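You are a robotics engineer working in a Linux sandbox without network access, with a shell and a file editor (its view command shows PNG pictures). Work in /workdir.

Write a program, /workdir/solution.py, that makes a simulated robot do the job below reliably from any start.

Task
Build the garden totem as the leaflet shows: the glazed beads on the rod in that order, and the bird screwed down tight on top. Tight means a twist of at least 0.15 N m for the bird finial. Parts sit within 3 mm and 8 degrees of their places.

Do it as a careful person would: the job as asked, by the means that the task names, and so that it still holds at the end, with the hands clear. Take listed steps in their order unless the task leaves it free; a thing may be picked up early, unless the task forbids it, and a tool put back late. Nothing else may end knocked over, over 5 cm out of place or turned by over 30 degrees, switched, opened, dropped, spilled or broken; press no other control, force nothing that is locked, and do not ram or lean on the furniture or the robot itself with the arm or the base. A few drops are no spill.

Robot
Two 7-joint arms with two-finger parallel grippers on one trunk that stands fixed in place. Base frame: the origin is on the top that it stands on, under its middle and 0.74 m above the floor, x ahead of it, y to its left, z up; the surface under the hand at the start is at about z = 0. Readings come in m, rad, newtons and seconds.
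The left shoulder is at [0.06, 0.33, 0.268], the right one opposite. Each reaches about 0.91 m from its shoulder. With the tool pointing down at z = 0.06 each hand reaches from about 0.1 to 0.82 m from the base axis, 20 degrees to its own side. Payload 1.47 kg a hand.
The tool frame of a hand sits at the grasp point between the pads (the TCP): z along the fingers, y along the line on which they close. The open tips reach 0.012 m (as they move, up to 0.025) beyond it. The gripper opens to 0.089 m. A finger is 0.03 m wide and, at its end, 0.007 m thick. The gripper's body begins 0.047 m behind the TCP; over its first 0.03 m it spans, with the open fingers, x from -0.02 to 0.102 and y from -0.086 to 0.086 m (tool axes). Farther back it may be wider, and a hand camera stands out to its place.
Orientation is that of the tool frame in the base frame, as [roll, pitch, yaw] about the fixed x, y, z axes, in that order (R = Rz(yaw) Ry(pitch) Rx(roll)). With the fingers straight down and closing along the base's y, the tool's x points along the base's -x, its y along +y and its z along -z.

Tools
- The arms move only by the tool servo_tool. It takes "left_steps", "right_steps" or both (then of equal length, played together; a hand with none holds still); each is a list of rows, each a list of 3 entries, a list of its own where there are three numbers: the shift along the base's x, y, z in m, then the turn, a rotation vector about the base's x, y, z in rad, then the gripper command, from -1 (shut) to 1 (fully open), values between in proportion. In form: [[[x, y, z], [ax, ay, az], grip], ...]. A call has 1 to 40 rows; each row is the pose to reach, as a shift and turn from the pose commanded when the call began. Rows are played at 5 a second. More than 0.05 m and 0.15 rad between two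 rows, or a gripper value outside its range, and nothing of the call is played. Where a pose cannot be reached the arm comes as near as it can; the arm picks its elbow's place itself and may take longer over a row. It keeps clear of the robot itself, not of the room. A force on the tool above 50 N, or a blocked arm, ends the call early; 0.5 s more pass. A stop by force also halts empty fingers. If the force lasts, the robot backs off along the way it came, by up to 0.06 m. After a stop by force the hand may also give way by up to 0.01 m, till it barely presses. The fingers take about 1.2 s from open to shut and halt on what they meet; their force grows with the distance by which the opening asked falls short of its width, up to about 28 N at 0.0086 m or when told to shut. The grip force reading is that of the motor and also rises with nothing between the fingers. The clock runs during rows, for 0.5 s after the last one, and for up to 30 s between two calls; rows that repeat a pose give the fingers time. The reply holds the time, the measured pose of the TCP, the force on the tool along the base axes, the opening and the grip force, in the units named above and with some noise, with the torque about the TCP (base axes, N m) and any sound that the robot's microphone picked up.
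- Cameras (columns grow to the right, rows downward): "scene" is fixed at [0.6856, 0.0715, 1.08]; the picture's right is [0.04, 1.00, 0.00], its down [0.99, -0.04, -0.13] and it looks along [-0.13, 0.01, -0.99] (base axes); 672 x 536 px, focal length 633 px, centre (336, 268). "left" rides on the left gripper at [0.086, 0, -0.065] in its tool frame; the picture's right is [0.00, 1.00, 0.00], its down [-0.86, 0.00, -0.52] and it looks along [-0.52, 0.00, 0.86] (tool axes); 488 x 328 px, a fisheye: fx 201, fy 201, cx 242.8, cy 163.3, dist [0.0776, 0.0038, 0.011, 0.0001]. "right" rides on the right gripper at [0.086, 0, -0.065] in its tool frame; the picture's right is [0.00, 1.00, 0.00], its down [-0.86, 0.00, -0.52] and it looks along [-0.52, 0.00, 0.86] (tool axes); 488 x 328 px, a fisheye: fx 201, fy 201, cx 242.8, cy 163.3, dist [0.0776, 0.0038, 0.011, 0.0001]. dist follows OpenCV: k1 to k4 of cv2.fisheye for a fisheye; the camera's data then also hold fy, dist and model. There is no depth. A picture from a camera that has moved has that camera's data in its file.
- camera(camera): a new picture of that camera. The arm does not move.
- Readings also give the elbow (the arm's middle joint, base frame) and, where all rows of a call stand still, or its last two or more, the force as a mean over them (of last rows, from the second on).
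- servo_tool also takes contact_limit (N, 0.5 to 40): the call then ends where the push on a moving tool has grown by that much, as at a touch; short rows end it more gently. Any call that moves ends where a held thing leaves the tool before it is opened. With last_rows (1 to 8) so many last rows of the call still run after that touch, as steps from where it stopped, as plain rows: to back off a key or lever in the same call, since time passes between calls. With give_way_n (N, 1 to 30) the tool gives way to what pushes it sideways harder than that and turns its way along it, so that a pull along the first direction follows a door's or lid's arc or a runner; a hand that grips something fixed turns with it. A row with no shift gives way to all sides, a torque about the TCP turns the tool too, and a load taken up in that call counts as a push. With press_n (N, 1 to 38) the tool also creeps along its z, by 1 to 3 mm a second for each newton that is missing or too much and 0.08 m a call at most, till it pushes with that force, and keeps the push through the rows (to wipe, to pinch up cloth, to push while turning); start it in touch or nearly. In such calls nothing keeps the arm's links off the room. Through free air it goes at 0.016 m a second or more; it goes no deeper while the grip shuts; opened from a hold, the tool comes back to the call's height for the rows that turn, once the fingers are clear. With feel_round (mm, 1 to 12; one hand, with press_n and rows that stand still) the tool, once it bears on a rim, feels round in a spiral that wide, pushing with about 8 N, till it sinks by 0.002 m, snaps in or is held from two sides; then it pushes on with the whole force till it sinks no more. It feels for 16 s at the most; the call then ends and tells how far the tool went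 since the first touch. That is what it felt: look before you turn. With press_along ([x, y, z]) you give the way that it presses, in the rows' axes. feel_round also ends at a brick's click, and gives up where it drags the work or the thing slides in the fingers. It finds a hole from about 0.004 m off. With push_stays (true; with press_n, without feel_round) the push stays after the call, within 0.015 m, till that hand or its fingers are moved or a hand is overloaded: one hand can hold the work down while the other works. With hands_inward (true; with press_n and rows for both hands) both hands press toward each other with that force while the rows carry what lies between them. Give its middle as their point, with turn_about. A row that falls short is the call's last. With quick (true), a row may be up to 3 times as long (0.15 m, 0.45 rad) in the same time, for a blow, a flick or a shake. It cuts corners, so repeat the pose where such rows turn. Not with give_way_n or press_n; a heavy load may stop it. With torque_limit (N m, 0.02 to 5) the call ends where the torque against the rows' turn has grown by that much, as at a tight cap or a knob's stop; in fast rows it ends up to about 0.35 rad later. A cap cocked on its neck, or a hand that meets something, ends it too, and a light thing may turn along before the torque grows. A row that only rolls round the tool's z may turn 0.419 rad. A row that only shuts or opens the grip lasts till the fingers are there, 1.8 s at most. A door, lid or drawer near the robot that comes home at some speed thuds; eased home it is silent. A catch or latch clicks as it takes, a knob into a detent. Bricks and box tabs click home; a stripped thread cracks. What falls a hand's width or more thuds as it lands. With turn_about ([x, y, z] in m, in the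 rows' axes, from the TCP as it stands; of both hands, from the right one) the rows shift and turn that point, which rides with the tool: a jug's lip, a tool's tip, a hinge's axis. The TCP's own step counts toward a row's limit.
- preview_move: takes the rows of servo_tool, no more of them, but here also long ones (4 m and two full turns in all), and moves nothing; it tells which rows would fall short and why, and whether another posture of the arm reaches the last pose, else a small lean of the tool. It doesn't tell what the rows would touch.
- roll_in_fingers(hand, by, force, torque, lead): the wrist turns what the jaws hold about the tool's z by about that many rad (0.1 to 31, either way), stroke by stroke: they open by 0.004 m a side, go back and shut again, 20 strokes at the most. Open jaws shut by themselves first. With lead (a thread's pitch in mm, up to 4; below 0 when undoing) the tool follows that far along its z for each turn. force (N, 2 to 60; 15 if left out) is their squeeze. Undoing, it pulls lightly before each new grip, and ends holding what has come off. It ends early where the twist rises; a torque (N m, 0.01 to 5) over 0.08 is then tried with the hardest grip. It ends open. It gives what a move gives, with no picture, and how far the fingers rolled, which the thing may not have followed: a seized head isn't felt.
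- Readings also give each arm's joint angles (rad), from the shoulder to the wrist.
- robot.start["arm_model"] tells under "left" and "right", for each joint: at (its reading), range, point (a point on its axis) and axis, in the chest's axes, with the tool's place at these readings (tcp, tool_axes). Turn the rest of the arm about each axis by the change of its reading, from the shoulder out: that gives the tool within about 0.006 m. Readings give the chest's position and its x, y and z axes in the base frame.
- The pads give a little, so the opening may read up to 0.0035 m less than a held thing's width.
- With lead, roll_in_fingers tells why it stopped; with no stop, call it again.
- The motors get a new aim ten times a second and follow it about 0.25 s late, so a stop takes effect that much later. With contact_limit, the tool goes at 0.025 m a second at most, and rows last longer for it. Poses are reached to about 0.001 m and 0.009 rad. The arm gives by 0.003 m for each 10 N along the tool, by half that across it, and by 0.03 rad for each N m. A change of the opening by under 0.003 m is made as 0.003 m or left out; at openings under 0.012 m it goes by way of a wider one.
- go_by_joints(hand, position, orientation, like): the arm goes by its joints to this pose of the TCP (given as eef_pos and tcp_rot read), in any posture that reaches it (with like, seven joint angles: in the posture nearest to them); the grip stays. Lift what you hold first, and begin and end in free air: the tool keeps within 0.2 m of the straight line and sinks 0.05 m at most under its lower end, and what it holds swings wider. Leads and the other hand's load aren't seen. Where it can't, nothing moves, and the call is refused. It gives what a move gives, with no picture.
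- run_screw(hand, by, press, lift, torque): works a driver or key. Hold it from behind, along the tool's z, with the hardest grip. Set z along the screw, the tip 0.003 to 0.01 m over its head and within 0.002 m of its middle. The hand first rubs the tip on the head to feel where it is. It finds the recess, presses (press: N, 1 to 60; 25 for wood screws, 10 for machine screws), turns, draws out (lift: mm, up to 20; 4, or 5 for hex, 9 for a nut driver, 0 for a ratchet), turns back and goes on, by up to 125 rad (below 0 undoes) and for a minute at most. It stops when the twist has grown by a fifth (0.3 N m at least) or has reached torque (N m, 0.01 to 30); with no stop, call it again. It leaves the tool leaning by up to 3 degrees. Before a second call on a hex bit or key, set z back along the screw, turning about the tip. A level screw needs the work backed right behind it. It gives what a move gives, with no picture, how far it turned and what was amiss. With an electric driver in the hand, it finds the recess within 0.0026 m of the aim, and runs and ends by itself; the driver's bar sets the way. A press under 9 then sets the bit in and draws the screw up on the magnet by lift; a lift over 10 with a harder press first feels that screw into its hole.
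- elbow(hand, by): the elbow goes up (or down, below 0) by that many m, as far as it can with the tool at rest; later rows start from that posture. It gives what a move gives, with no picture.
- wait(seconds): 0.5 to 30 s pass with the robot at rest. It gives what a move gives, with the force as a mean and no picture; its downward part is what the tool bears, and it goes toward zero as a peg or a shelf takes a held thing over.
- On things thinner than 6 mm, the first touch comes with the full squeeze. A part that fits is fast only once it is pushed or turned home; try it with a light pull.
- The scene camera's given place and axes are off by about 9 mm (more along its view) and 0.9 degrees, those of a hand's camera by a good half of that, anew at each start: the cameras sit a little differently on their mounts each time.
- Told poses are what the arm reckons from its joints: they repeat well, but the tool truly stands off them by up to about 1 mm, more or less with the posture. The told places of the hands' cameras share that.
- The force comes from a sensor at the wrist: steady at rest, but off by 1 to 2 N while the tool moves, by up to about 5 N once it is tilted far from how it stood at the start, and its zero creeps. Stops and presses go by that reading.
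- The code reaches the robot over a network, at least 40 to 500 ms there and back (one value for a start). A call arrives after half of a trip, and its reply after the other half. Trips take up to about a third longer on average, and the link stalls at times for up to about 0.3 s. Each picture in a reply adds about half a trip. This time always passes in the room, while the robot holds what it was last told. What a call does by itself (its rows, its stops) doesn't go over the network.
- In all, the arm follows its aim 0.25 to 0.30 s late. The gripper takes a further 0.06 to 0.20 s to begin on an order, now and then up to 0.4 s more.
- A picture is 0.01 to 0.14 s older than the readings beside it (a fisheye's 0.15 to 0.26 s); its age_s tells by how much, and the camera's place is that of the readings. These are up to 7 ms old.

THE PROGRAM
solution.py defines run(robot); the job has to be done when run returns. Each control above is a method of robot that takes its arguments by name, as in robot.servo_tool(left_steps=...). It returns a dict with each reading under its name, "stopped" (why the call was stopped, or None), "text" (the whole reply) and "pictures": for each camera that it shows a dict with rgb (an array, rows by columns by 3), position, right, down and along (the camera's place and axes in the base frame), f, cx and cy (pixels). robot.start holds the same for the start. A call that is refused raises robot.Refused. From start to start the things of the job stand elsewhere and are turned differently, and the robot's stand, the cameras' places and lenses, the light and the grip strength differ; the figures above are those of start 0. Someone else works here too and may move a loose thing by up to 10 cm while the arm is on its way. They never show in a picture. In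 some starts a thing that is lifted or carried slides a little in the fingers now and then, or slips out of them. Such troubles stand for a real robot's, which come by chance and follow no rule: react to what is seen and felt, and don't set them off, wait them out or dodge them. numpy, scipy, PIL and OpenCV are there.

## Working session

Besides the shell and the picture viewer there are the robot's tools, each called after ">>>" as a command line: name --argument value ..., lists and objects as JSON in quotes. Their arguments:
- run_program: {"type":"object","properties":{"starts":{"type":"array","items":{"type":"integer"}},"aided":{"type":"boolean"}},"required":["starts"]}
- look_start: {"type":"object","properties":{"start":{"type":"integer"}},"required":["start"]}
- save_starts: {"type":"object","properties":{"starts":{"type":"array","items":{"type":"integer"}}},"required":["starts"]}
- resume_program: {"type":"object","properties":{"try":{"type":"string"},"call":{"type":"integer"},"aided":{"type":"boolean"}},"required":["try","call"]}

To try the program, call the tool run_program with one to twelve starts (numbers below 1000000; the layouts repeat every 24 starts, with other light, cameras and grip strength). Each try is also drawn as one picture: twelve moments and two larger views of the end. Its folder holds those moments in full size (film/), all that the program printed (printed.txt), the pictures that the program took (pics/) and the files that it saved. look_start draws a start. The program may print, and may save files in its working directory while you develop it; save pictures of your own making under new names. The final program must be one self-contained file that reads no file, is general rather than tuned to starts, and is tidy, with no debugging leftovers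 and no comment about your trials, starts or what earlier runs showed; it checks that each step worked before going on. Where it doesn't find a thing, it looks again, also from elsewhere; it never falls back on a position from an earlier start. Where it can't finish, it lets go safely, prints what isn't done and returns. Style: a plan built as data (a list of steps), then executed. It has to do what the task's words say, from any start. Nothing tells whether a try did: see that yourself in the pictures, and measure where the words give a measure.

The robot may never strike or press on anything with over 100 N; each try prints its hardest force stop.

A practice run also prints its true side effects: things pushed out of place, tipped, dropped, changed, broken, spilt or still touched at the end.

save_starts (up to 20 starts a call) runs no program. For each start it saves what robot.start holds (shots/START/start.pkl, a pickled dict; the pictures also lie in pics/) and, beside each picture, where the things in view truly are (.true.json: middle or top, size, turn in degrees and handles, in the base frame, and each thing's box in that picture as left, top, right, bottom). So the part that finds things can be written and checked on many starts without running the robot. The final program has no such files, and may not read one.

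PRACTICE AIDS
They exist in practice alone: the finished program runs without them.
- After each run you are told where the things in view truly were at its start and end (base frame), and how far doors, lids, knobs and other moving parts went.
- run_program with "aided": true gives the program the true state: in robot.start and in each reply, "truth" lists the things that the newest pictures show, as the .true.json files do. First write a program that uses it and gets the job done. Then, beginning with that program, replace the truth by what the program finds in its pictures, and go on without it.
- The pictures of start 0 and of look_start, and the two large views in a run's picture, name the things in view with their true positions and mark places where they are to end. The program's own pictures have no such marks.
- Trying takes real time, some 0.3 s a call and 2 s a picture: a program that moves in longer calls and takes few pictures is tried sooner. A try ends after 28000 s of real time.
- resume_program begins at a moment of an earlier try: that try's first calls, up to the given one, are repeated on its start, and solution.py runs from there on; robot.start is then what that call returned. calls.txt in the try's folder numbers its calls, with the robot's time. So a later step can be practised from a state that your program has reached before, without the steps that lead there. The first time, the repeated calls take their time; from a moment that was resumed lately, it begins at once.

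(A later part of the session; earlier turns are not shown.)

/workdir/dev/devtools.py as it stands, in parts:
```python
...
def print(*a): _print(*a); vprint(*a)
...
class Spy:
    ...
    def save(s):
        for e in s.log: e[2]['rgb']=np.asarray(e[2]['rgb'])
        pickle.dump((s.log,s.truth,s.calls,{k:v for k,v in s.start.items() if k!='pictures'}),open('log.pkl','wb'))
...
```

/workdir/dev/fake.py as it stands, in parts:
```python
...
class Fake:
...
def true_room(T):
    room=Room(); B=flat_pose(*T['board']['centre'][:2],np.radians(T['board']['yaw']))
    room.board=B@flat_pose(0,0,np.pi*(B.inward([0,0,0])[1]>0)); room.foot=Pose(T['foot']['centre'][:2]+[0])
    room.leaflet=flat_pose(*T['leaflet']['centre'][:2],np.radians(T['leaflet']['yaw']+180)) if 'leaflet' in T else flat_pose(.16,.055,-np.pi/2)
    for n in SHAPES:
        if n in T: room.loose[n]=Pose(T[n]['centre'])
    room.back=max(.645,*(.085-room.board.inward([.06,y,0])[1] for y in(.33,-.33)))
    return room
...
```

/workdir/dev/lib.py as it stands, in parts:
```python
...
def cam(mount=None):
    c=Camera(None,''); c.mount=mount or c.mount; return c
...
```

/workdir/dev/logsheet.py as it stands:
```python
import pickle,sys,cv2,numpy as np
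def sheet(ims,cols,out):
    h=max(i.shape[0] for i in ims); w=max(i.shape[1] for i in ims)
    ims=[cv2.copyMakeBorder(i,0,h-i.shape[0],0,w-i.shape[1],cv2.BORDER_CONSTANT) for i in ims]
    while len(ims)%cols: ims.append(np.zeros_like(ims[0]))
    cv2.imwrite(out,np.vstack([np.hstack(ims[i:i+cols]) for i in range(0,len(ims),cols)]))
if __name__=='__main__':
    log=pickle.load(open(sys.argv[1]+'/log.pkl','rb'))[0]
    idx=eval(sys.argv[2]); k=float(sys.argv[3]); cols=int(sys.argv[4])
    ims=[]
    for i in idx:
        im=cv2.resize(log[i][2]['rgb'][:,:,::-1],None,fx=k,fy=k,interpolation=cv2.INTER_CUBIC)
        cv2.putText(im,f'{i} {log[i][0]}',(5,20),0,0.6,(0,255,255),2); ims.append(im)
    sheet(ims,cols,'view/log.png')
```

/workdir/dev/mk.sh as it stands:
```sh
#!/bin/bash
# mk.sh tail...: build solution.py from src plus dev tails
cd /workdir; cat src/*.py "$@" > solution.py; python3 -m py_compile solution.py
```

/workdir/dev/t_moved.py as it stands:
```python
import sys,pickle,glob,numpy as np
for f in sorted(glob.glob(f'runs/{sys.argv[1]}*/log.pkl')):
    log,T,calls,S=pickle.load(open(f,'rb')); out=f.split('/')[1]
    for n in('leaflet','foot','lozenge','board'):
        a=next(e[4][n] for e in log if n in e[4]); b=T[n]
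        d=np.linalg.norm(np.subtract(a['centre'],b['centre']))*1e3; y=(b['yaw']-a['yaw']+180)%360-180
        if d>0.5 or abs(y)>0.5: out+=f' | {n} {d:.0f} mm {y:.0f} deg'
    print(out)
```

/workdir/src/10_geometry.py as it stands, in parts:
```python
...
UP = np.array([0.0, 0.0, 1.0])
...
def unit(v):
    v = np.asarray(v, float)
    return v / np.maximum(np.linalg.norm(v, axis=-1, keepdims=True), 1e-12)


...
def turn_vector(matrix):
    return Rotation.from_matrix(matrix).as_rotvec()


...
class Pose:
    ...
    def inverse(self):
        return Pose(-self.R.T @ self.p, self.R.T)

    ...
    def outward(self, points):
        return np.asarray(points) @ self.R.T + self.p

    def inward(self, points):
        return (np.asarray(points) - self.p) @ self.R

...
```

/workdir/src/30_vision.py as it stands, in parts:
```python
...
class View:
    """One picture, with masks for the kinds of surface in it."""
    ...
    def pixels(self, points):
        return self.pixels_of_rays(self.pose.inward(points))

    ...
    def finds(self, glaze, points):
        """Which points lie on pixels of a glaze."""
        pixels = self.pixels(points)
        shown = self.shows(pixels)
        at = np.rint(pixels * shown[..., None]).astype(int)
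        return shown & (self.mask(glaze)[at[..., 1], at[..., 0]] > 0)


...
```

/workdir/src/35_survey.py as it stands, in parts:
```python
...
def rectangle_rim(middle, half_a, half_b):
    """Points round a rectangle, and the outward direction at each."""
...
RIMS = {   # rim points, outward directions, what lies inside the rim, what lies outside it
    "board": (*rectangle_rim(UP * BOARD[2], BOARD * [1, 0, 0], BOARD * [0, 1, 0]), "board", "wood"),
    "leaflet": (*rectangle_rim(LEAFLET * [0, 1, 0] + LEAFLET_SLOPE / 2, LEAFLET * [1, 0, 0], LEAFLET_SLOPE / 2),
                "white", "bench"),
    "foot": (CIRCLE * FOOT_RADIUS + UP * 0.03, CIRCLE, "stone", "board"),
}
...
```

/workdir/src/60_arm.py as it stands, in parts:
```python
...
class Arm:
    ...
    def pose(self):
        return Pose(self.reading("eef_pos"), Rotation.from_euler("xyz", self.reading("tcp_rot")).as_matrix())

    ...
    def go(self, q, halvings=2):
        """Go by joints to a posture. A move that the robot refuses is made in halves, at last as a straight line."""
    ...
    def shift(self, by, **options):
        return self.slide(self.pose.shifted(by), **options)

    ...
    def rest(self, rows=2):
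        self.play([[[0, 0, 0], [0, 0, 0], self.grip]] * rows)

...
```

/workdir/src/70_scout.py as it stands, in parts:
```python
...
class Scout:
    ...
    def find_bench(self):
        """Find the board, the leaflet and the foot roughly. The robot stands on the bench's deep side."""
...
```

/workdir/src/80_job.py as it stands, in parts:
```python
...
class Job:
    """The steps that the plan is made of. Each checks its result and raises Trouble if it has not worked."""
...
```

```bash
cd /workdir && head -40 runs/028_start187/log.txt | cut -c1-330; python dev/t_moved.py 028; OMP_NUM_THREADS=1 python dev/t_sh.py | grep "^028"
```

```text
   [0] pic 0 scene 
   [0] pic 1 right 
   [0] pic 2 left 
>> cal t=0 call 0
   [1] servo l t=2.1 p=[0.4017, 0.4054, 0.3003] F=[0.0, -0.1, 0.0] T=[0.02, 0.0, 0.0] gap=0.0889 g=0.0   
   [2] go_by l t=4.3 p=[0.2616, 0.6754, 0.3799] F=[0.1, 0.0, 0.2] T=[0.01, 0.01, 0.0] gap=0.0889 g=0.0 [-1.14 -0.25  0.08  1.87  0.02  1.52  2.33] dq=0.03 
   [3] go_by r t=5.7 p=[0.3418, -0.3794, 0.4167] F=[0.0, 0.3, -0.5] T=[-0.05, 0.01, 0.02] gap=0.0889 g=0.1 [-0.8  -0.68  0.36  2.03  0.24  1.73  2.41] dq=0.48 stops so far: 1, the hardest at 55 N | stopped (right hand): the force on the tool passed its limit at 55 N (the readings are from after the stop); the commanded pose is n
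Trouble in the step 'find the foot and the parts': the right arm was stopped (right hand): the force on the tool passed its limit at 55 N (the readings are from after the stop); the commanded pose is now the measured one
>> cal t=6 call 3
   [4] go_by r t=7.5 p=[0.3385, -0.3681, 0.4127] F=[-0.7, 0.4, -0.2] T=[-0.06, -0.12, -0.01] gap=0.0889 g=0.0 [-0.75 -0.71  0.34  2.08  0.26  1.71  2.34] dq=0.40 stops so far: 2, the hardest at 55 N | stopped (right hand): the force on the tool passed its limit at 55 N (the readings are from after the stop); the commanded pose i
Trouble in the step 'find the foot and the parts': the right arm was stopped (right hand): the force on the tool passed its limit at 55 N (the readings are from after the stop); the commanded pose is now the measured one
>> cal t=8 call 4
   [5] go_by r t=9.7 p=[0.3499, -0.2524, 0.3796] F=[-0.1, 0.1, 0.0] T=[-0.03, -0.02, -0.01] gap=0.0889 g=0.0 [-0.58 -0.72  0.52  2.11  0.34  1.68  1.94] dq=0.01 stops so far: 2, the hardest at 55 N
   [6] pic 3 scene cal
   [7] go_by l t=12.6 p=[0.4834, 0.2524, 0.2824] F=[0.2, -0.3, 0.0] T=[0.05, 0.03, 0.0] gap=0.0889 g=0.1 [-0.94 -0.32  0.99  2.05  0.29  1.28  2.3 ] dq=0.03 stops so far: 2, the hardest at 55 N
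   [8] servo l t=14.4 p=[0.4836, 0.2517, 0.2824] F=[0.1, -0.2, -0.1] T=[0.03, 0.01, -0.01] gap=0.0889 g=0.0   stops so far: 2, the hardest at 55 N
   [9] pic 4 left cal
   [10] go_by l t=16.8 p=[0.6364, 0.1524, 0.2662] F=[0.4, 0.4, 0.4] T=[-0.05, 0.06, -0.02] gap=0.0889 g=0.0 [-0.39  0.52  0.87  1.45 -0.28  1.25  1.1 ] dq=0.02 stops so far: 2, the hardest at 55 N
   [11] go_by l t=17.9 p=[0.6222, 0.2074, 0.1663] F=[0.2, -0.2, 0.7] T=[0.05, 0.0, -0.02] gap=0.0889 g=0.1 [-0.37  0.74  0.79  1.35 -0.33  1.44  0.79] dq=0.08 stops so far: 2, the hardest at 55 N
   [12] servo l t=18.9 p=[0.6226, 0.2072, 0.1665] F=[-0.1, 0.0, 0.9] T=[0.03, -0.05, 0.0] gap=0.0889 g=0.0   stops so far: 2, the hardest at 55 N
   [13] pic 5 left cal
   [14] go_by l t=20.6 p=[0.6095, 0.1701, 0.3161] F=[0.5, 0.2, 0.7] T=[-0.03, 0.05, -0.01] gap=0.0889 g=0.1 [-0.41  0.43  0.88  1.4  -0.28  1.43  0.32] dq=0.01 stops so far: 2, the hardest at 55 N
   [15] go_by l t=22.6 p=[0.5562, 0.0462, 0.3337] F=[-0.2, 0.1, 0.1] T=[-0.01, -0.03, -0.01] gap=0.0889 g=0.1 [-0.2   0.55  1.08  1.26 -0.48  1.6  -0.77] dq=0.02 stops so far: 2, the hardest at 55 N
   [16] servo l t=23.6 p=[0.5562, 0.0464, 0.3336] F=[-0.1, 0.1, 0.1] T=[-0.01, -0.02, 0.0] gap=0.0889 g=0.0   stops so far: 2, the hardest at 55 N
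   [17] pic 6 left cal
   [18] go_by l t=26.0 p=[0.4694, 0.1447, 0.1254] F=[0.9, -0.4, -0.8] T=[0.08, 0.04, 0.08] gap=0.0889 g=0.0 [-0.27 -0.05  0.82  2.52 -1.05  0.52 -1.3 ] dq=0.02 stops so far: 2, the hardest at 55 N
   [19] servo l t=27.0 p=[0.4699, 0.144, 0.126] F=[1.0, -0.5, -0.9] T=[0.09, 0.05, 0.08] gap=0.0889 g=0.0   stops so far: 2, the hardest at 55 N
   [20] pic 7 left cal
   [21] go_by l t=29.1 p=[0.5294, 0.0363, 0.2515] F=[0.4, -0.6, -1.4] T=[0.15, -0.02, 0.05] gap=0.0889 g=0.1 [-0.08  0.42  1.    1.68 -0.82  1.4  -1.23] dq=0.04 stops so far: 2, the hardest at 55 N
   [22] go_by l t=30.7 p=[0.5929, 0.0889, 0.218] F=[0.0, -0.6, -0.2] T=[0.09, -0.01, 0.01] gap=0.0889 g=0.2 [-0.05  0.63  0.76  1.34 -0.5   1.48 -0.46] dq=0.03 stops so far: 2, the hardest at 55 N
   [23] servo l t=31.7 p=[0.5928, 0.0889, 0.2185] F=[-0.4, -0.8, -0.2] T=[0.12, -0.06, -0.02] gap=0.0889 g=0.0   stops so far: 2, the hardest at 55 N
   [24] pic 8 left cal
   [25] go_by l t=33.9 p=[0.5944, 0.0921, 0.2964] F=[-0.1, -1.0, -0.5] T=[0.16, -0.03, -0.03] gap=0.0889 g=0.0 [ 0.04  0.63  0.74  1.08 -0.53  1.72 -0.61] dq=0.00 stops so far: 2, the hardest at 55 N
   [26] go_by l t=36.6 p=[0.2614, 0.6761, 0.3801] F=[0.1, 0.0, 0.4] T=[0.0, 0.01, 0.0] gap=0.0889 g=0.1 [-0.86 -0.25 -0.15  1.86 -0.04  1.52 -0.9 ] dq=0.07 stops so far: 2, the hardest at 55 N
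   [27] go_by r t=39.2 p=[0.5603, 0.0822, 0.2816] F=[0.3, 0.2, -0.1] T=[-0.04, 0.05, 0.01] gap=0.0889 g=0.1 [ 0.69  0.7  -0.    0.9   0.    1.54  2.26] dq=0.00 stops so far: 2, the hardest at 55 N
   [28] servo r t=40.2 p=[0.5613, 0.0819, 0.2828] F=[-0.2, 0.1, 0.2] T=[-0.03, -0.05, 0.0] gap=0.0889 g=0.1   stops so far: 2, the hardest at 55 N
   [29] pic 9 right cal
   [30] go_by r t=44.3 p=[0.4794, 0.2107, 0.3632] F=[0.5, 0.3, 0.1] T=[-0.05, 0.05, -0.01] gap=0.0889 g=0.1 [ 0.65  0.6   0.61  1.03 -0.67  1.36 -0.45] dq=0.03 stops so far: 2, the hardest at 55 N
   [31] go_by r t=46.3 p=[0.4945, 0.2113, 0.1664] F=[-0.2, 0.2, 0.3] T=[-0.04, -0.02, 0.01] gap=0.0889 g=0.0 [ 0.66  0.93  0.64  0.97 -0.77  1.38 -1.51] dq=0.02 stops so far: 2, the hardest at 55 N
   [32] servo r t=47.3 p=[0.4943, 0.2114, 0.1666] F=[-0.1, 0.4, 0.4] T=[-0.05, -0.01, 0.01] gap=0.0889 g=0.0   stops so far: 2, the hardest at 55 N
028_start141 | leaflet 27 mm 1 deg
028_start170 | foot 1 mm 0 deg
028_start172 | foot 1 mm 0 deg
028_start174 | leaflet 11 mm 2 deg
028_start177 | foot 1 mm 0 deg
028_start179 | foot 1 mm 0 deg
028_start180 | foot 1 mm 0 deg
028_start183 | foot 1 mm 0 deg
028_start185
028_start186 | foot 1 mm 0 deg
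028_start187 | foot 1 mm 0 deg
028_start190 | foot 4 mm 2 deg
028_start141 err [ 16.76 -10.76] 1.7 | left J1 -0.07 g0 3 min -21 at -0.70 range -0.03..3.00 in range 8
028_start170 err [-5.19 -1.49] 0.2
028_start172 err [ 19.63 -25.31] 1.6 | right J1 0.97 g0 53 min -38 at -0.70 range 1.00..3.00 in range 55
028_start174 err [-109.77   -9.58] 1.9 | left J1 1.47 g0 117 min 10 at -0.60 range 0.79..2.90 in range 79 | right J1 0.83 g0 62 min -4 at -0.45 range -3.00..3.00 in range -4
028_start177 err [ 3.69 -2.86] -0.1
028_start179 err [9.24 0.12] 0.1 | left J1 1.41 g0 114 min 2 at -0.75 range 0.23..3.00 in range 46 | right J1 0.80 g0 80 min 19 at -0.45 range 0.38..3.00 in range 54
028_start180 err [ 1.4 -3. ] -1.2
028_start183 err [-12.9    6.67] 0.7
028_start185 err [-0.29  0.07] 0.3 | left J1 1.25 g0 80 min -24 at -0.65 range 0.69..3.00 in range 49
028_start186 err [-24.06  -3.43] 0.1 | left J1 0.95 g0 52 min -35 at -0.65 range 1.00..3.00 in range 55
028_start187 no leaflet
028_start190 err [-31.9    8.53] 1.4 | left J1 -0.06 g0 9 min -7 at -0.60 range -0.03..3.00 in range 12 | right J1 0.43 g0 42 min 8 at -0.40 range -0.08..3.00 in range 15
```

View /workdir/runs/028_start187/film.png

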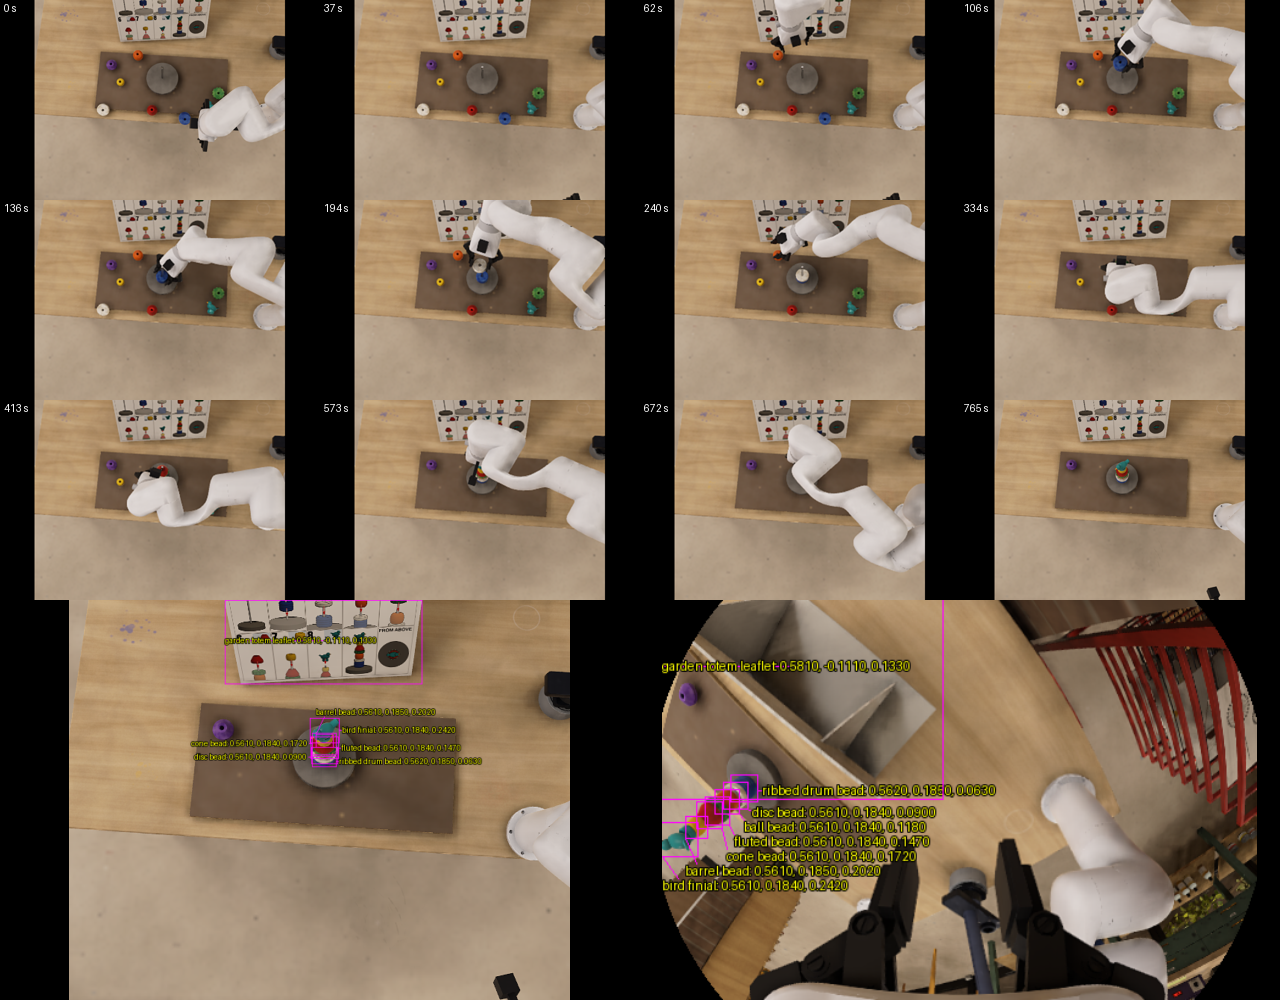

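```bash
cd /workdir && cat > dev/t_first.py <<'EOF'
import sys; exec(open('dev/lib.py').read()); exec(open('dev/fake.py').read())
ims=[]
for run in sys.argv[1:]:
    log,T,calls,S=pickle.load(open(f'/workdir/runs/{run}/log.pkl','rb'))
    S=dict(S,pictures={e[1]:e[2] for e in log[:3]}); TT=dict(T); [TT.update(e[4]) for e in log[::-1]]
    true=true_room(TT); job=Job(Fake(S)); job.scout.find_bench(); room=job.room
    for n in('board','leaflet','foot'):
        d=getattr(true,n).inverse()@getattr(room,n); print(run,n,d.p[:2]*1e3,'%.1f'%np.degrees(turn_vector(d.R)[2]))
    print('back',room.back,true.back,[ (S[h+'_eef_pos'],np.round(S[h+'_joint angles'],2)) for h in('left','right')])
    last=None
    for i,e in enumerate(log):
        if 'leaflet' in e[4] and e[4]['leaflet']!=last: last=e[4]['leaflet']; print('  pic',i,e[0],last['centre'],last['yaw'])
    row=[]
    for e in log[:3]:
        v=View(e[2],cam()); im=v.rgb[:,:,::-1].copy()
        for n in('board','leaflet'):
            for q in v.pixels(getattr(room,n).outward(RIMS[n][0])): cv2.circle(im,tuple(np.round(q).astype(int).tolist()),2,(255,0,255),-1)
        row.append(cv2.resize(im,(int(im.shape[1]*400/im.shape[0]),400)))
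    ims.append(np.hstack(row))
cv2.imwrite('view/cmp.png',np.vstack(ims))
EOF
OMP_NUM_THREADS=1 python dev/t_first.py 028_start187 028_start174 028_start141; grep -n "leant" runs/028*/log.txt | cut -c1-260; head -12 runs/028_start141/log.txt | cut -c1-200;  head -12 runs/028_start174/log.txt | cut -c1-200
```

```text
028_start187 board [-0.94 -3.75] 0.0
028_start187 leaflet [-6.92 -5.2 ] 0.1
028_start187 foot [-4.27 -5.42] 0.0
back 0.645 0.645 [([0.4016, 0.4055, 0.2873], array([-0.97, -0.55,  0.6 ,  2.28,  0.31,  1.34,  2.63])), ([0.3408, -0.4155, 0.4256], array([-0.87, -0.61,  0.35,  1.97,  0.2 ,  1.75,  2.6 ]))]
  pic 3 cal [0.581, -0.111, 0.133] -174.0
028_start174 board [-0.45 -6.2 ] -0.2
028_start174 leaflet [-109.77   -9.58] 1.9
028_start174 foot [-8.71 -1.96] 0.0
back 0.645 0.645 [([0.4159, 0.2022, 0.299], array([ 1.47, -0.6 , -0.87,  2.15, -0.46,  1.42, -2.38])), ([0.3781, -0.103, 0.3251], array([ 0.83, -0.3 , -0.18,  2.07, -0.05,  1.37, -2.47]))]
  pic 0  [0.173, -0.004, 0.133] 87.0
  pic 12 cal [0.183, -0.004, 0.133] 89.0
  pic 14 locate drum [0.184, -0.003, 0.133] 89.0
028_start141 board [12.02 -5.05] 0.6
028_start141 leaflet [ 16.76 -10.76] 1.7
028_start141 foot [-5.08 -9.75] 0.0
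back 0.645 0.645 [([0.4911, 0.4211, 0.2891], array([-0.07, -0.13, -0.13,  2.  , -0.02,  1.26,  2.95])), ([0.3893, -0.0422, 0.3145], array([ 0.65, -0.14,  0.07,  1.95,  0.01,  1.34, -2.43]))]
  pic 0  [0.181, 0.033, 0.133] 91.0
  pic 4 cal [0.182, 0.006, 0.133] 92.0
runs/028_start141/log.txt:7:   [3] go_by l t=7.9 p=[0.3296, 0.6302, 0.4205] F=[-0.6, -0.6, -0.2] T=[0.08, -0.08, 0.04] gap=0.0888 g=0.0 [ 0.68  0.31 -1.98  1.57  0.56  1.93  2.23] dq=0.05 the left upper arm leant on something, up to 10 N
runs/028_start190/log.txt:372:   [292] servo l t=595.3 p=[0.6103, 0.0519, 0.0335] F=[0.0, 0.2, 0.1] T=[-0.03, -0.01, 0.01] gap=0.0493 g=0.1   the left upper arm leant on something, up to 12 N
runs/028_start190/log.txt:373:   [293] servo l t=597.3 p=[0.6102, 0.0522, 0.0336] F=[0.1, 0.1, 0.4] T=[-0.05, -0.02, 0.01] gap=0.0365 g=27.5   the left upper arm leant on something, up to 11 N
runs/028_start190/log.txt:375:   [294] servo l t=601.5 p=[0.61, 0.0519, 0.1085] F=[-0.1, 0.0, -0.5] T=[-0.02, -0.03, 0.0] gap=0.0365 g=27.5   the left upper arm leant on something, up to 10 N
   [0] pic 0 scene 
   [0] pic 1 right 
   [0] pic 2 left 
>> cal t=0 call 0
   [1] servo l t=2.1 p=[0.4908, 0.421, 0.3003] F=[-0.2, 0.0, 0.0] T=[-0.01, -0.03, -0.01] gap=0.0888 g=0.0   
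   [2] go_by r t=4.9 p=[0.3438, -0.6125, 0.3802] F=[-0.2, -0.2, 0.2] T=[0.02, -0.03, 0.0] gap=0.0888 g=0.1 [ 0.48 -0.52 -0.93  1.84 -0.41  1.62 -1.96] dq=0.01 
   [3] go_by l t=7.9 p=[0.3296, 0.6302, 0.4205] F=[-0.6, -0.6, -0.2] T=[0.08, -0.08, 0.04] gap=0.0888 g=0.0 [ 0.68  0.31 -1.98  1.57  0.56  1.93  2.23] dq=0.05 the left upper arm leant on something, u
   [4] go_by l t=9.9 p=[0.1646, 0.7163, 0.3802] F=[0.1, -0.3, 0.0] T=[0.05, 0.01, 0.0] gap=0.0888 g=0.1 [ 0.6   0.5  -2.23  1.84  0.39  1.61  1.98] dq=0.06 
   [5] pic 3 scene cal
   [6] go_by l t=13.4 p=[0.5175, 0.1646, 0.3501] F=[0.3, 0.4, 0.0] T=[-0.06, 0.03, 0.01] gap=0.0888 g=0.1 [ 1.2   0.14 -0.85  1.57 -0.04  1.54  2.19] dq=0.03 
   [7] go_by l t=14.8 p=[0.4688, 0.1754, 0.2822] F=[0.1, 0.3, -0.2] T=[-0.04, 0.02, 0.0] gap=0.0888 g=0.1 [ 1.21 -0.2  -0.79  2.03 -0.14  1.25  1.66] dq=0.02 
   [8] servo l t=16.6 p=[0.4688, 0.1742, 0.282] F=[-0.2, 0.0, 0.0] T=[0.0, -0.02, -0.01] gap=0.0888 g=0.1   
   [0] pic 0 scene 
   [0] pic 1 right 
   [0] pic 2 left 
>> cal t=0 call 0
   [1] servo l t=2.3 p=[0.416, 0.2023, 0.3001] F=[0.1, 0.0, 0.2] T=[0.01, 0.02, 0.0] gap=0.0889 g=0.1   
   [2] go_by r t=4.5 p=[0.2588, -0.6772, 0.3795] F=[0.3, 0.0, 0.0] T=[-0.01, 0.03, 0.01] gap=0.0889 g=0.1 [ 0.22 -0.52 -0.93  1.84 -0.41  1.62 -1.96] dq=0.00 
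   [3] go_by l t=7.0 p=[0.3694, 0.5341, 0.42] F=[-0.4, 1.1, 0.0] T=[-0.11, -0.03, 0.01] gap=0.0889 g=0.1 [ 1.18 -0.02 -1.93  1.48  0.25  2.04 -1.61] dq=0.07 
   [4] go_by l t=8.7 p=[0.2599, 0.6762, 0.3805] F=[0.1, -0.3, 0.2] T=[0.07, 0.02, -0.01] gap=0.0889 g=0.1 [ 1.25  0.34 -2.46  1.86  0.21  1.56 -1.14] dq=0.09 
   [5] pic 3 scene cal
   [6] go_by l t=11.8 p=[0.3459, 0.5724, 0.3827] F=[0.1, 0.0, -0.1] T=[0.01, 0.01, -0.01] gap=0.0889 g=0.0 [ 1.5   0.53 -2.48  1.98  0.36  1.55 -1.54] dq=0.06 
   [7] go_by l t=15.5 p=[0.4198, -0.0756, 0.3506] F=[-0.3, 0.2, 0.3] T=[-0.05, -0.05, -0.02] gap=0.0889 g=0.1 [ 1.62  0.38 -0.89  1.36  0.07  1.55 -0.96] dq=0.07 
   [8] go_by l t=17.3 p=[0.3541, -0.0838, 0.2826] F=[-0.2, -0.1, 0.4] T=[0.03, -0.02, -0.02] gap=0.0889 g=0.1 [ 1.65  0.13 -0.74  1.77  0.09  1.28 -1.47] dq=0.04 
```

View /workdir/view/cmp.png

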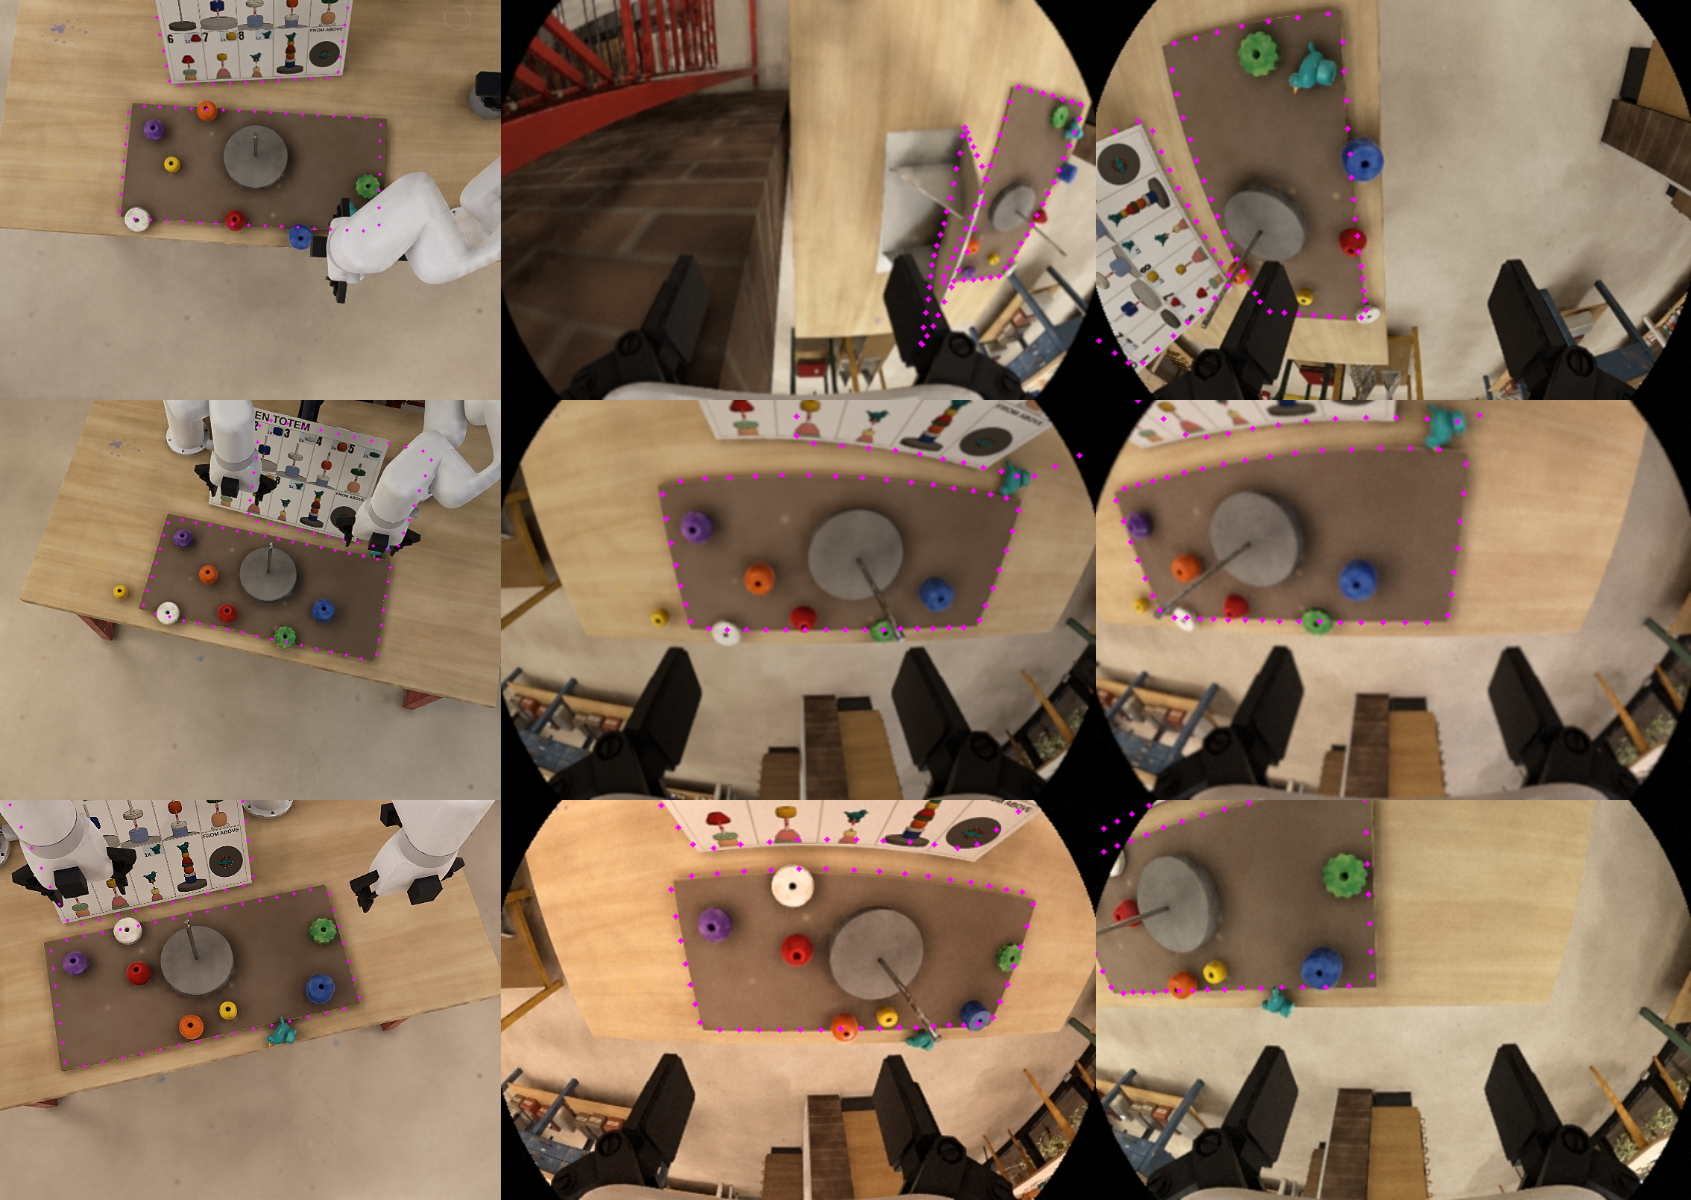

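```bash
cd /workdir && cat > dev/t_leaf.py <<'EOF'
import sys; exec(open('dev/lib.py').read()); exec(open('dev/fake.py').read())
found=[]
for f in sorted(glob.glob('runs/02[5-8]*/log.pkl')):
    log,T,calls,S=pickle.load(open(f,'rb'))
    for e in log:
        if e[1]=='scene' or 'leaflet' not in e[4] or 'board' not in e[4]: continue
        L=true_room(e[4]).leaflet; c=L.inward(e[2]['position']); v=View.__new__(View)
        for sx in(-1,1):
            top=L.outward([sx*.21,-.0435,.265]); d=top-e[2]['position']
            if unit(d)@e[2]['along']>.75 and abs(unit(d)@L.R[:,1])<.5 and np.linalg.norm(d)<.5: found.append((np.linalg.norm(d),f,e[2],L,top))
found.sort(key=lambda x:x[0]); ims=[]
for _,f,p,L,top in found[::max(len(found)//12,1)][:12]:
    v=View(p,cam()); c=v.pixels(top); k=3
    im=cv2.warpAffine(v.rgb[:,:,::-1],np.array([[k,0,200-k*c[0]],[0,k,200-k*c[1]]]),(400,400),flags=cv2.INTER_CUBIC)
    for x in(-.21,.21):
        tri=np.array([[x,.0965,0],[x,-.0435,.265],[x,-.0965,0],[x,.0965,0]])
        for a,b in zip(tri,tri[1:]):
            for q in v.pixels(L.outward(np.linspace(a,b,25))): cv2.circle(im,tuple(np.round((q-c)*k+200).astype(int).tolist()),1,(255,0,255),-1)
        q=v.pixels(L.outward([x,-.0965,.265])); cv2.circle(im,tuple(np.round((q-c)*k+200).astype(int).tolist()),3,(0,255,0),-1)
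    ims.append(im)
print(len(found)); ims+= [ims[0]*0]*(12-len(ims)); cv2.imwrite('view/cmp.png',np.vstack([np.hstack(ims[i:i+4]) for i in(0,4,8)]))
EOF
OMP_NUM_THREADS=1 python dev/t_leaf.py
```

```text
19
```

View /workdir/view/cmp.png

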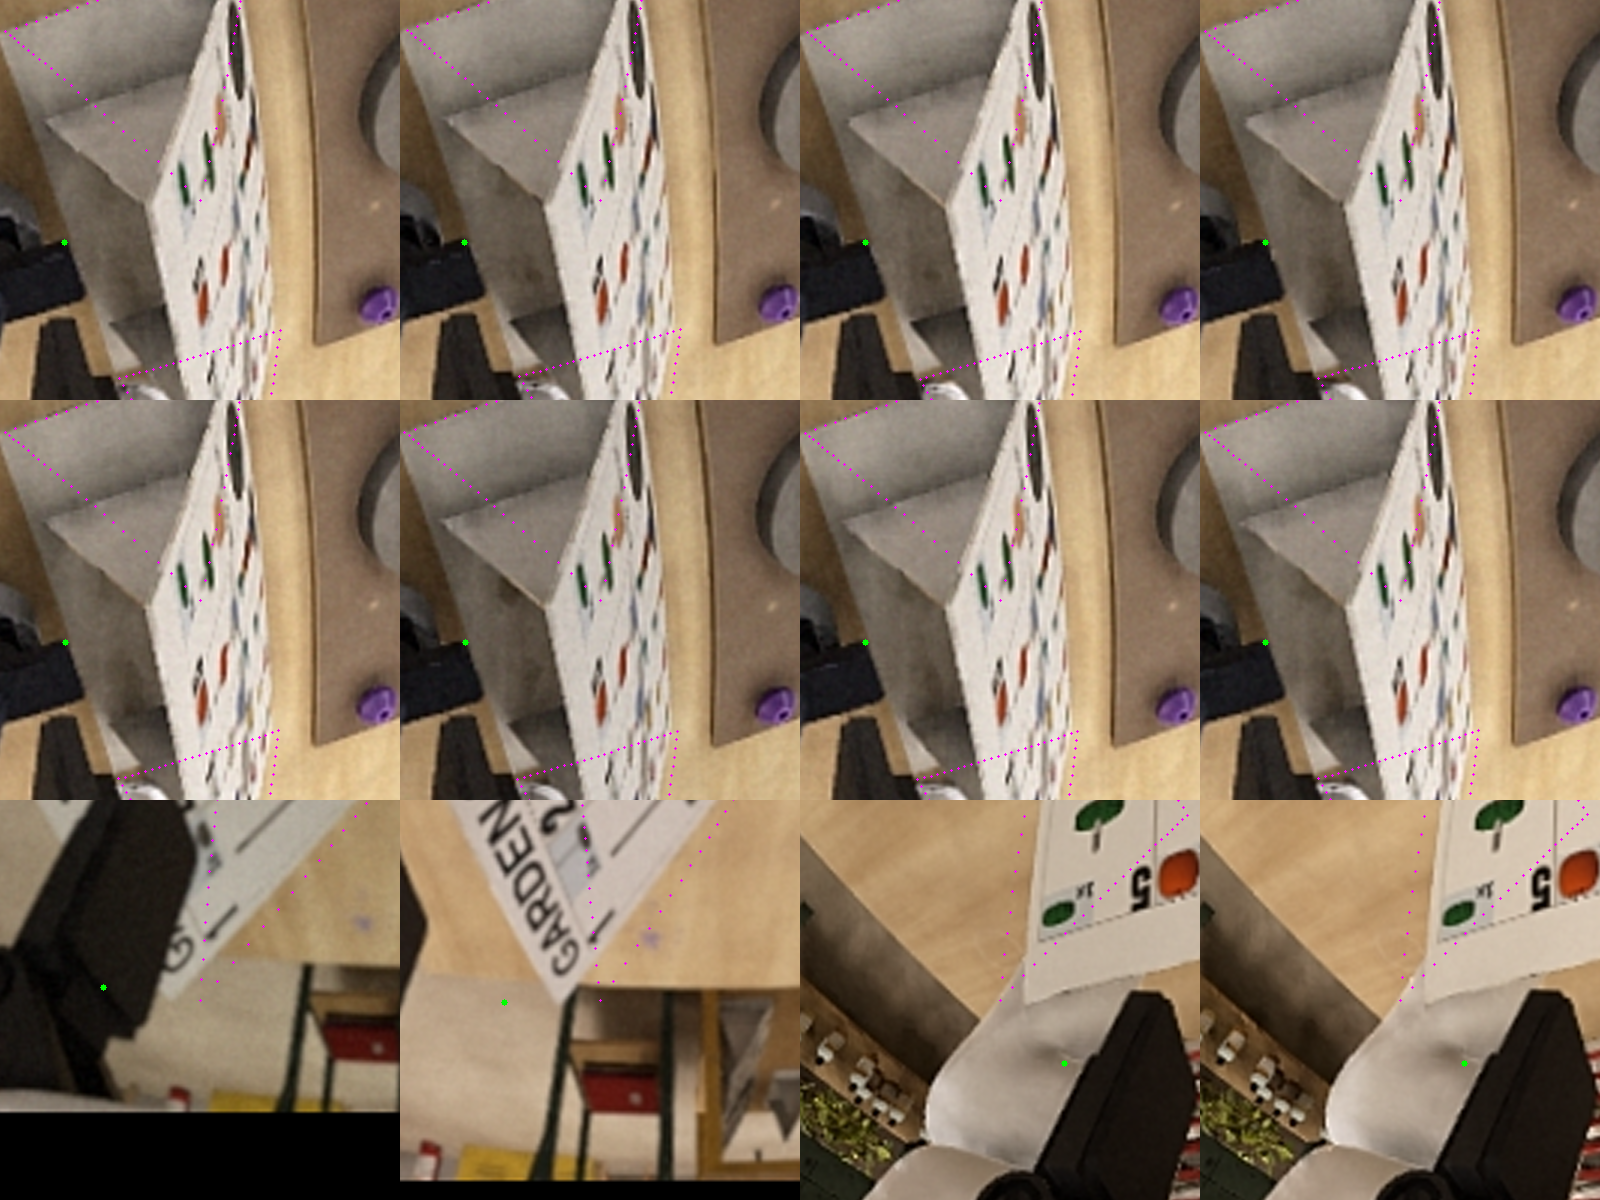

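```bash
cd /workdir && cat > dev/t_leaf2.py <<'EOF'
import sys; exec(open('dev/lib.py').read()); exec(open('dev/fake.py').read())
# signed offset of the white/bench edge along each side of the sheet, per view
vs=[]
for f in sorted(glob.glob('runs/02[6-8]*/log.pkl')):
    log,T,calls,S=pickle.load(open(f,'rb'))
    for e in log[3:16]:
        if 'leaflet' in e[4] and 'board' in e[4]: vs.append((View(e[2],cam()),true_room(e[4]).leaflet))
print(len(vs))
def score(w,y0,y1,h,z0=0.002):
    lo,hi=np.array([0,y0,z0]),np.array([0,y1,h]); pts,out=rectangle_rim((lo+hi)/2,np.array([w,0,0]),(hi-lo)/2)
    return sum((v.finds('white',L.outward(pts-0.003*out))&v.finds('bench',L.outward(pts+0.003*out))).mean() for v,L in vs)
p=[.21,.0965,-.055,.265]
for it in range(2):
    for k in(2,0,1):
        c=np.arange(-.016,.017,.002)+p[k]; s=[score(*(p[:k]+[x]+p[k+1:])) for x in c]; p[k]=float(c[np.argmax(s)]); print(k,p,np.round(s,1))
EOF
OMP_NUM_THREADS=1 python dev/t_leaf2.py
```

```text
311
2 [0.21, 0.0965, -0.049, 0.265] [33.6 33.6 34.2 34.4 35.1 35.1 35.4 35.2 35.9 35.8 36.1 36.3 36.3 36.1 35.8 35.6 35. ]
0 [0.212, 0.0965, -0.049, 0.265] [25.1 25.9 26.9 28.9 29.4 30.3 31.4 34.3 36.3 37.2 37.2 34.7 31.9 30.3 28.8 27.7 27. ]
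1 [0.212, 0.0945, -0.049, 0.265] [11.6 13.7 16.9 21.5 26.  30.9 35.9 37.9 37.2 35.2 32.1 29.5 23.7 18.7 13.9 11.9 10.7]
2 [0.212, 0.0945, -0.049, 0.265] [35.8 36.3 36.8 37.2 37.4 37.7 37.6 37.8 37.9 37.9 37.7 37.3 37.1 36.9 36.7 36.7 36.6]
0 [0.214, 0.0945, -0.049, 0.265] [25.8 27.5 28.3 29.6 30.8 32.4 34.3 36.1 37.9 38.1 36.9 33.2 31.9 30.5 29.3 28.5 27.5]
1 [0.214, 0.0945, -0.049, 0.265] [11.1 12.9 15.1 18.6 23.1 27.3 32.9 36.4 38.1 37.2 34.3 31.7 29.2 23.3 17.6 13.5 11.1]
```

```bash
cd /workdir && python - <<'EOF'
import cv2,numpy as np
a=cv2.imread('runs/028_start174/pics/000_scene.png'); print(a.shape)
import glob
fs=sorted(glob.glob('runs/028_start174/pics/*_scene.png')); b=cv2.imread(fs[1])
cv2.imwrite('view/cmp.png',np.hstack([cv2.resize(x[:220,180:672],None,fx=2,fy=2,interpolation=cv2.INTER_CUBIC) for x in(a,b)]))
EOF
sed -n 365,380p runs/028_start190/log.txt | cut -c1-230; OMP_NUM_THREADS=1 python dev/t_touch.py 028_start190 292 40 | tail -32
```

```text
(536, 672, 3)
## locate barrel [0.6138 0.0521 0.014 ] err [0.8 0.1 1. ] tilt 0 0
>> take barrel t=584 call 287
   [288] go_by l t=587.8 p=[0.6101, 0.0522, 0.1083] F=[0.3, -0.3, -0.2] T=[0.02, 0.05, -0.01] gap=0.064 g=0.0 [ 0.48  0.84 -0.09  1.12  0.17  1.42  0.36] dq=0.01 
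   [289] servo l t=589.4 p=[0.6099, 0.052, 0.1082] F=[0.2, 0.0, -0.1] T=[-0.01, 0.02, -0.01] gap=0.0493 g=0.1   
   [290] servo l t=590.6 p=[0.6099, 0.052, 0.1082] F=[-0.1, 0.2, -0.4] T=[-0.04, 0.0, 0.0] gap=0.0493 g=0.0   
   [291] pic 45 left take barrel
## grasp barrel left [12.    0.26] cost 2.3 prefit q 0.94 [0.8 0.1 1. ]
   [292] servo l t=595.3 p=[0.6103, 0.0519, 0.0335] F=[0.0, 0.2, 0.1] T=[-0.03, -0.01, 0.01] gap=0.0493 g=0.1   the left upper arm leant on something, up to 12 N
   [293] servo l t=597.3 p=[0.6102, 0.0522, 0.0336] F=[0.1, 0.1, 0.4] T=[-0.05, -0.02, 0.01] gap=0.0365 g=27.5   the left upper arm leant on something, up to 11 N
## gap barrel 1.1 miss [-0.   0.1  0.2]
   [294] servo l t=601.5 p=[0.61, 0.0519, 0.1085] F=[-0.1, 0.0, -0.5] T=[-0.02, -0.03, 0.0] gap=0.0365 g=27.5   the left upper arm leant on something, up to 10 N
>> set_on_rod barrel t=602 call 294
   [295] go_by l t=603.6 p=[0.4759, 0.1284, 0.2977] F=[-0.1, 0.0, 0.0] T=[0.0, -0.02, 0.0] gap=0.0365 g=28.3 [ 0.92  0.04 -0.6   1.8   0.26  1.44  1.05] dq=0.09 
   [296] servo l t=604.8 p=[0.4763, 0.1282, 0.2975] F=[-0.1, -0.3, -0.1] T=[0.03, -0.03, 0.0] gap=0.0365 g=28.4   
   [297] pic 46 left set_on_rod barrel
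## foot True left q 0.74 err [1.2 0.1 0. ] kept [0.6 0.1 0. ]
left_mean force: [0.0, 0.1, 0.05]
left_ft_torque: [-0.03, -0.01, 0.01]
left_finger_gap: 0.0493
left_grip_force: 0.1
left_joint angles: [0.476, 0.934, -0.077, 1.178, 0.176, 1.274, 0.349]
left_elbow: [0.2991, 0.2111, 0.3999]
right_eef_pos: [0.2604, -0.6762, 0.3791]
right_tcp_rot: [3.14, 0.002, -1.99]
right_contact_force: [0.2, -0.3, 0.0]
right_mean force: [0.31, -0.19, 0.1]
right_ft_torque: [0.05, 0.02, 0.0]
right_finger_gap: 0.072
right_grip_force: 0.0
right_joint angles: [0.836, 0.517, -2.215, 1.847, 0.407, 1.623, 0.565]
right_elbow: [0.17, -0.2709, 0.5381]
left joints allow a turn about the tool's z of: [3.84, -2.967]
the left upper arm leant on something, up to 12 N
chest position: [0.0001, 0.0001, 0.268]
chest axes: [[1.0, 0.0, 0.0], [0.0, 1.0, 0.0001], [0.0, -0.0001, 1.0]]
axis [-0.26 -0.   -0.97] x [ 0.97 -0.   -0.26]
drum [0.439, 0.091, 0.063] 0 -62.0 119.9 [-56. -17. -77.] palm 120.2
disc [0.438, 0.09, 0.09] 0 -87.0 114.0 [-56. -17. -77.] palm 114.3
ball [0.439, 0.089, 0.118] 0 -137.0 112.9 [-56. -17. -77.] palm 114.9
fluted [0.438, 0.089, 0.147] 0 -115.0 113.8 [-56. -17. -77.] palm 113.8
cone [0.543, 0.237, 0.029] 0 9.0 118.5 [-15.   -58.65 -35.27] palm 121.9
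barrel [0.613, 0.052, 0.013] 0 -118.0 7.8 [ 15.   -24.65  22.73] palm 50.1
lozenge [0.385, -0.155, 0.029] 0 90.0 243.1 [-15.    58.65 -35.27] palm 238.1
bird [0.331, 0.379, 0.026] 96 -180.0 350.6 [-15.   -58.65 -35.27] palm 356.3
ground 3.4 [-15.   -31.65  22.73]
totem 77.2 [-15.   -31.65  22.73]
leaflet 293.4 [-15.   -31.65  22.73]
balls z-r [200. 243. 278. 286. 339. 336. 341. 283. 260. 228. 206. 165. 211. 129.] leaflet [ 43.  15.  16.  43. 101. 141. 169. 178. 239. 290. 350. 359. 429. 373.] totem [367. 343. 305. 298. 258. 181. 200.  88.  44.  37.  90. 117. 181. 145.]
```

View /workdir/view/cmp.png

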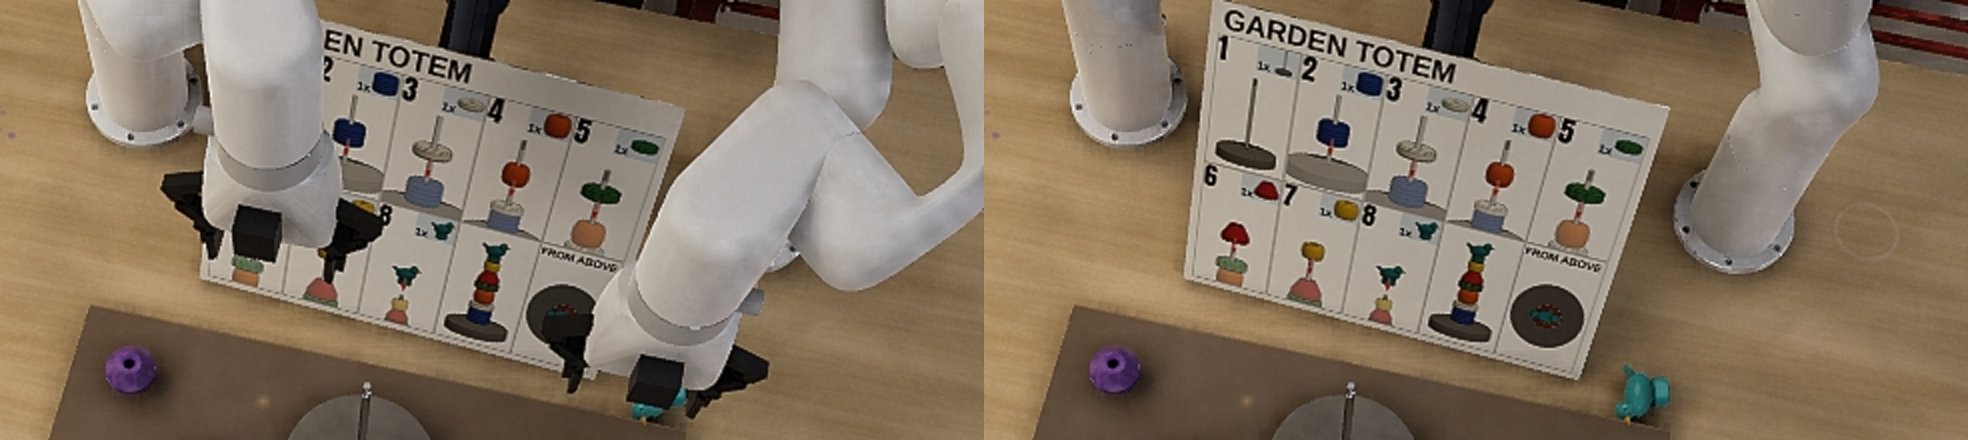

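```bash
cd /workdir && cat > dev/exp_sh.py <<'EOF'
def run(robot):
    spy=Spy(robot); job=Job(spy); a=job.arms[0]
    def show(tag):
        spy.camera(camera='scene'); print(tag,a.q.round(2),spy.truth['leaflet']['centre'],spy.truth['leaflet']['yaw'],spy.truth['leaflet']['tilt'],'leant' in spy.calls[-2][3]['text'])
    a.rest(); show('start')
    a.shift((0.3-a.pose.p[2])*UP); show('lift')
    q0=a.q; q1=np.array([0.68,0.31,-1.98,1.57,0.56,1.93,2.23])
    for s in (.1,.2,.3,.45,.6,.8,1):
        a.go(q0+s*(q1-q0)); show(s)
    spy.save()
EOF
dev/mk.sh dev/devtools.py dev/exp_sh.py; python - <<'EOF'
import pickle,numpy as np
log,T,calls,S=pickle.load(open('/workdir/runs/028_start141/log.pkl','rb'))
for n,name,k,rep in calls[:4]: print(n,name,np.round(k.get('like',0),2),rep['left_joint angles'],rep['t'])
EOF
```

```text
1 servo_tool 0 [-0.068, -0.133, -0.131, 1.977, -0.017, 1.297, 2.948] 2.1
2 go_by_joints [ 0.48 -0.52 -0.93  1.85 -0.41  1.62 -1.96] [-0.068, -0.133, -0.131, 1.977, -0.017, 1.297, 2.948] 4.9
3 go_by_joints [ 0.73  0.27 -2.    1.58  0.53  1.91  2.26] [0.675, 0.309, -1.981, 1.573, 0.564, 1.929, 2.232] 7.9
4 go_by_joints [ 0.67  0.46 -2.26  1.85  0.35  1.6   2.01] [0.602, 0.501, -2.227, 1.845, 0.391, 1.614, 1.976] 9.9
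```

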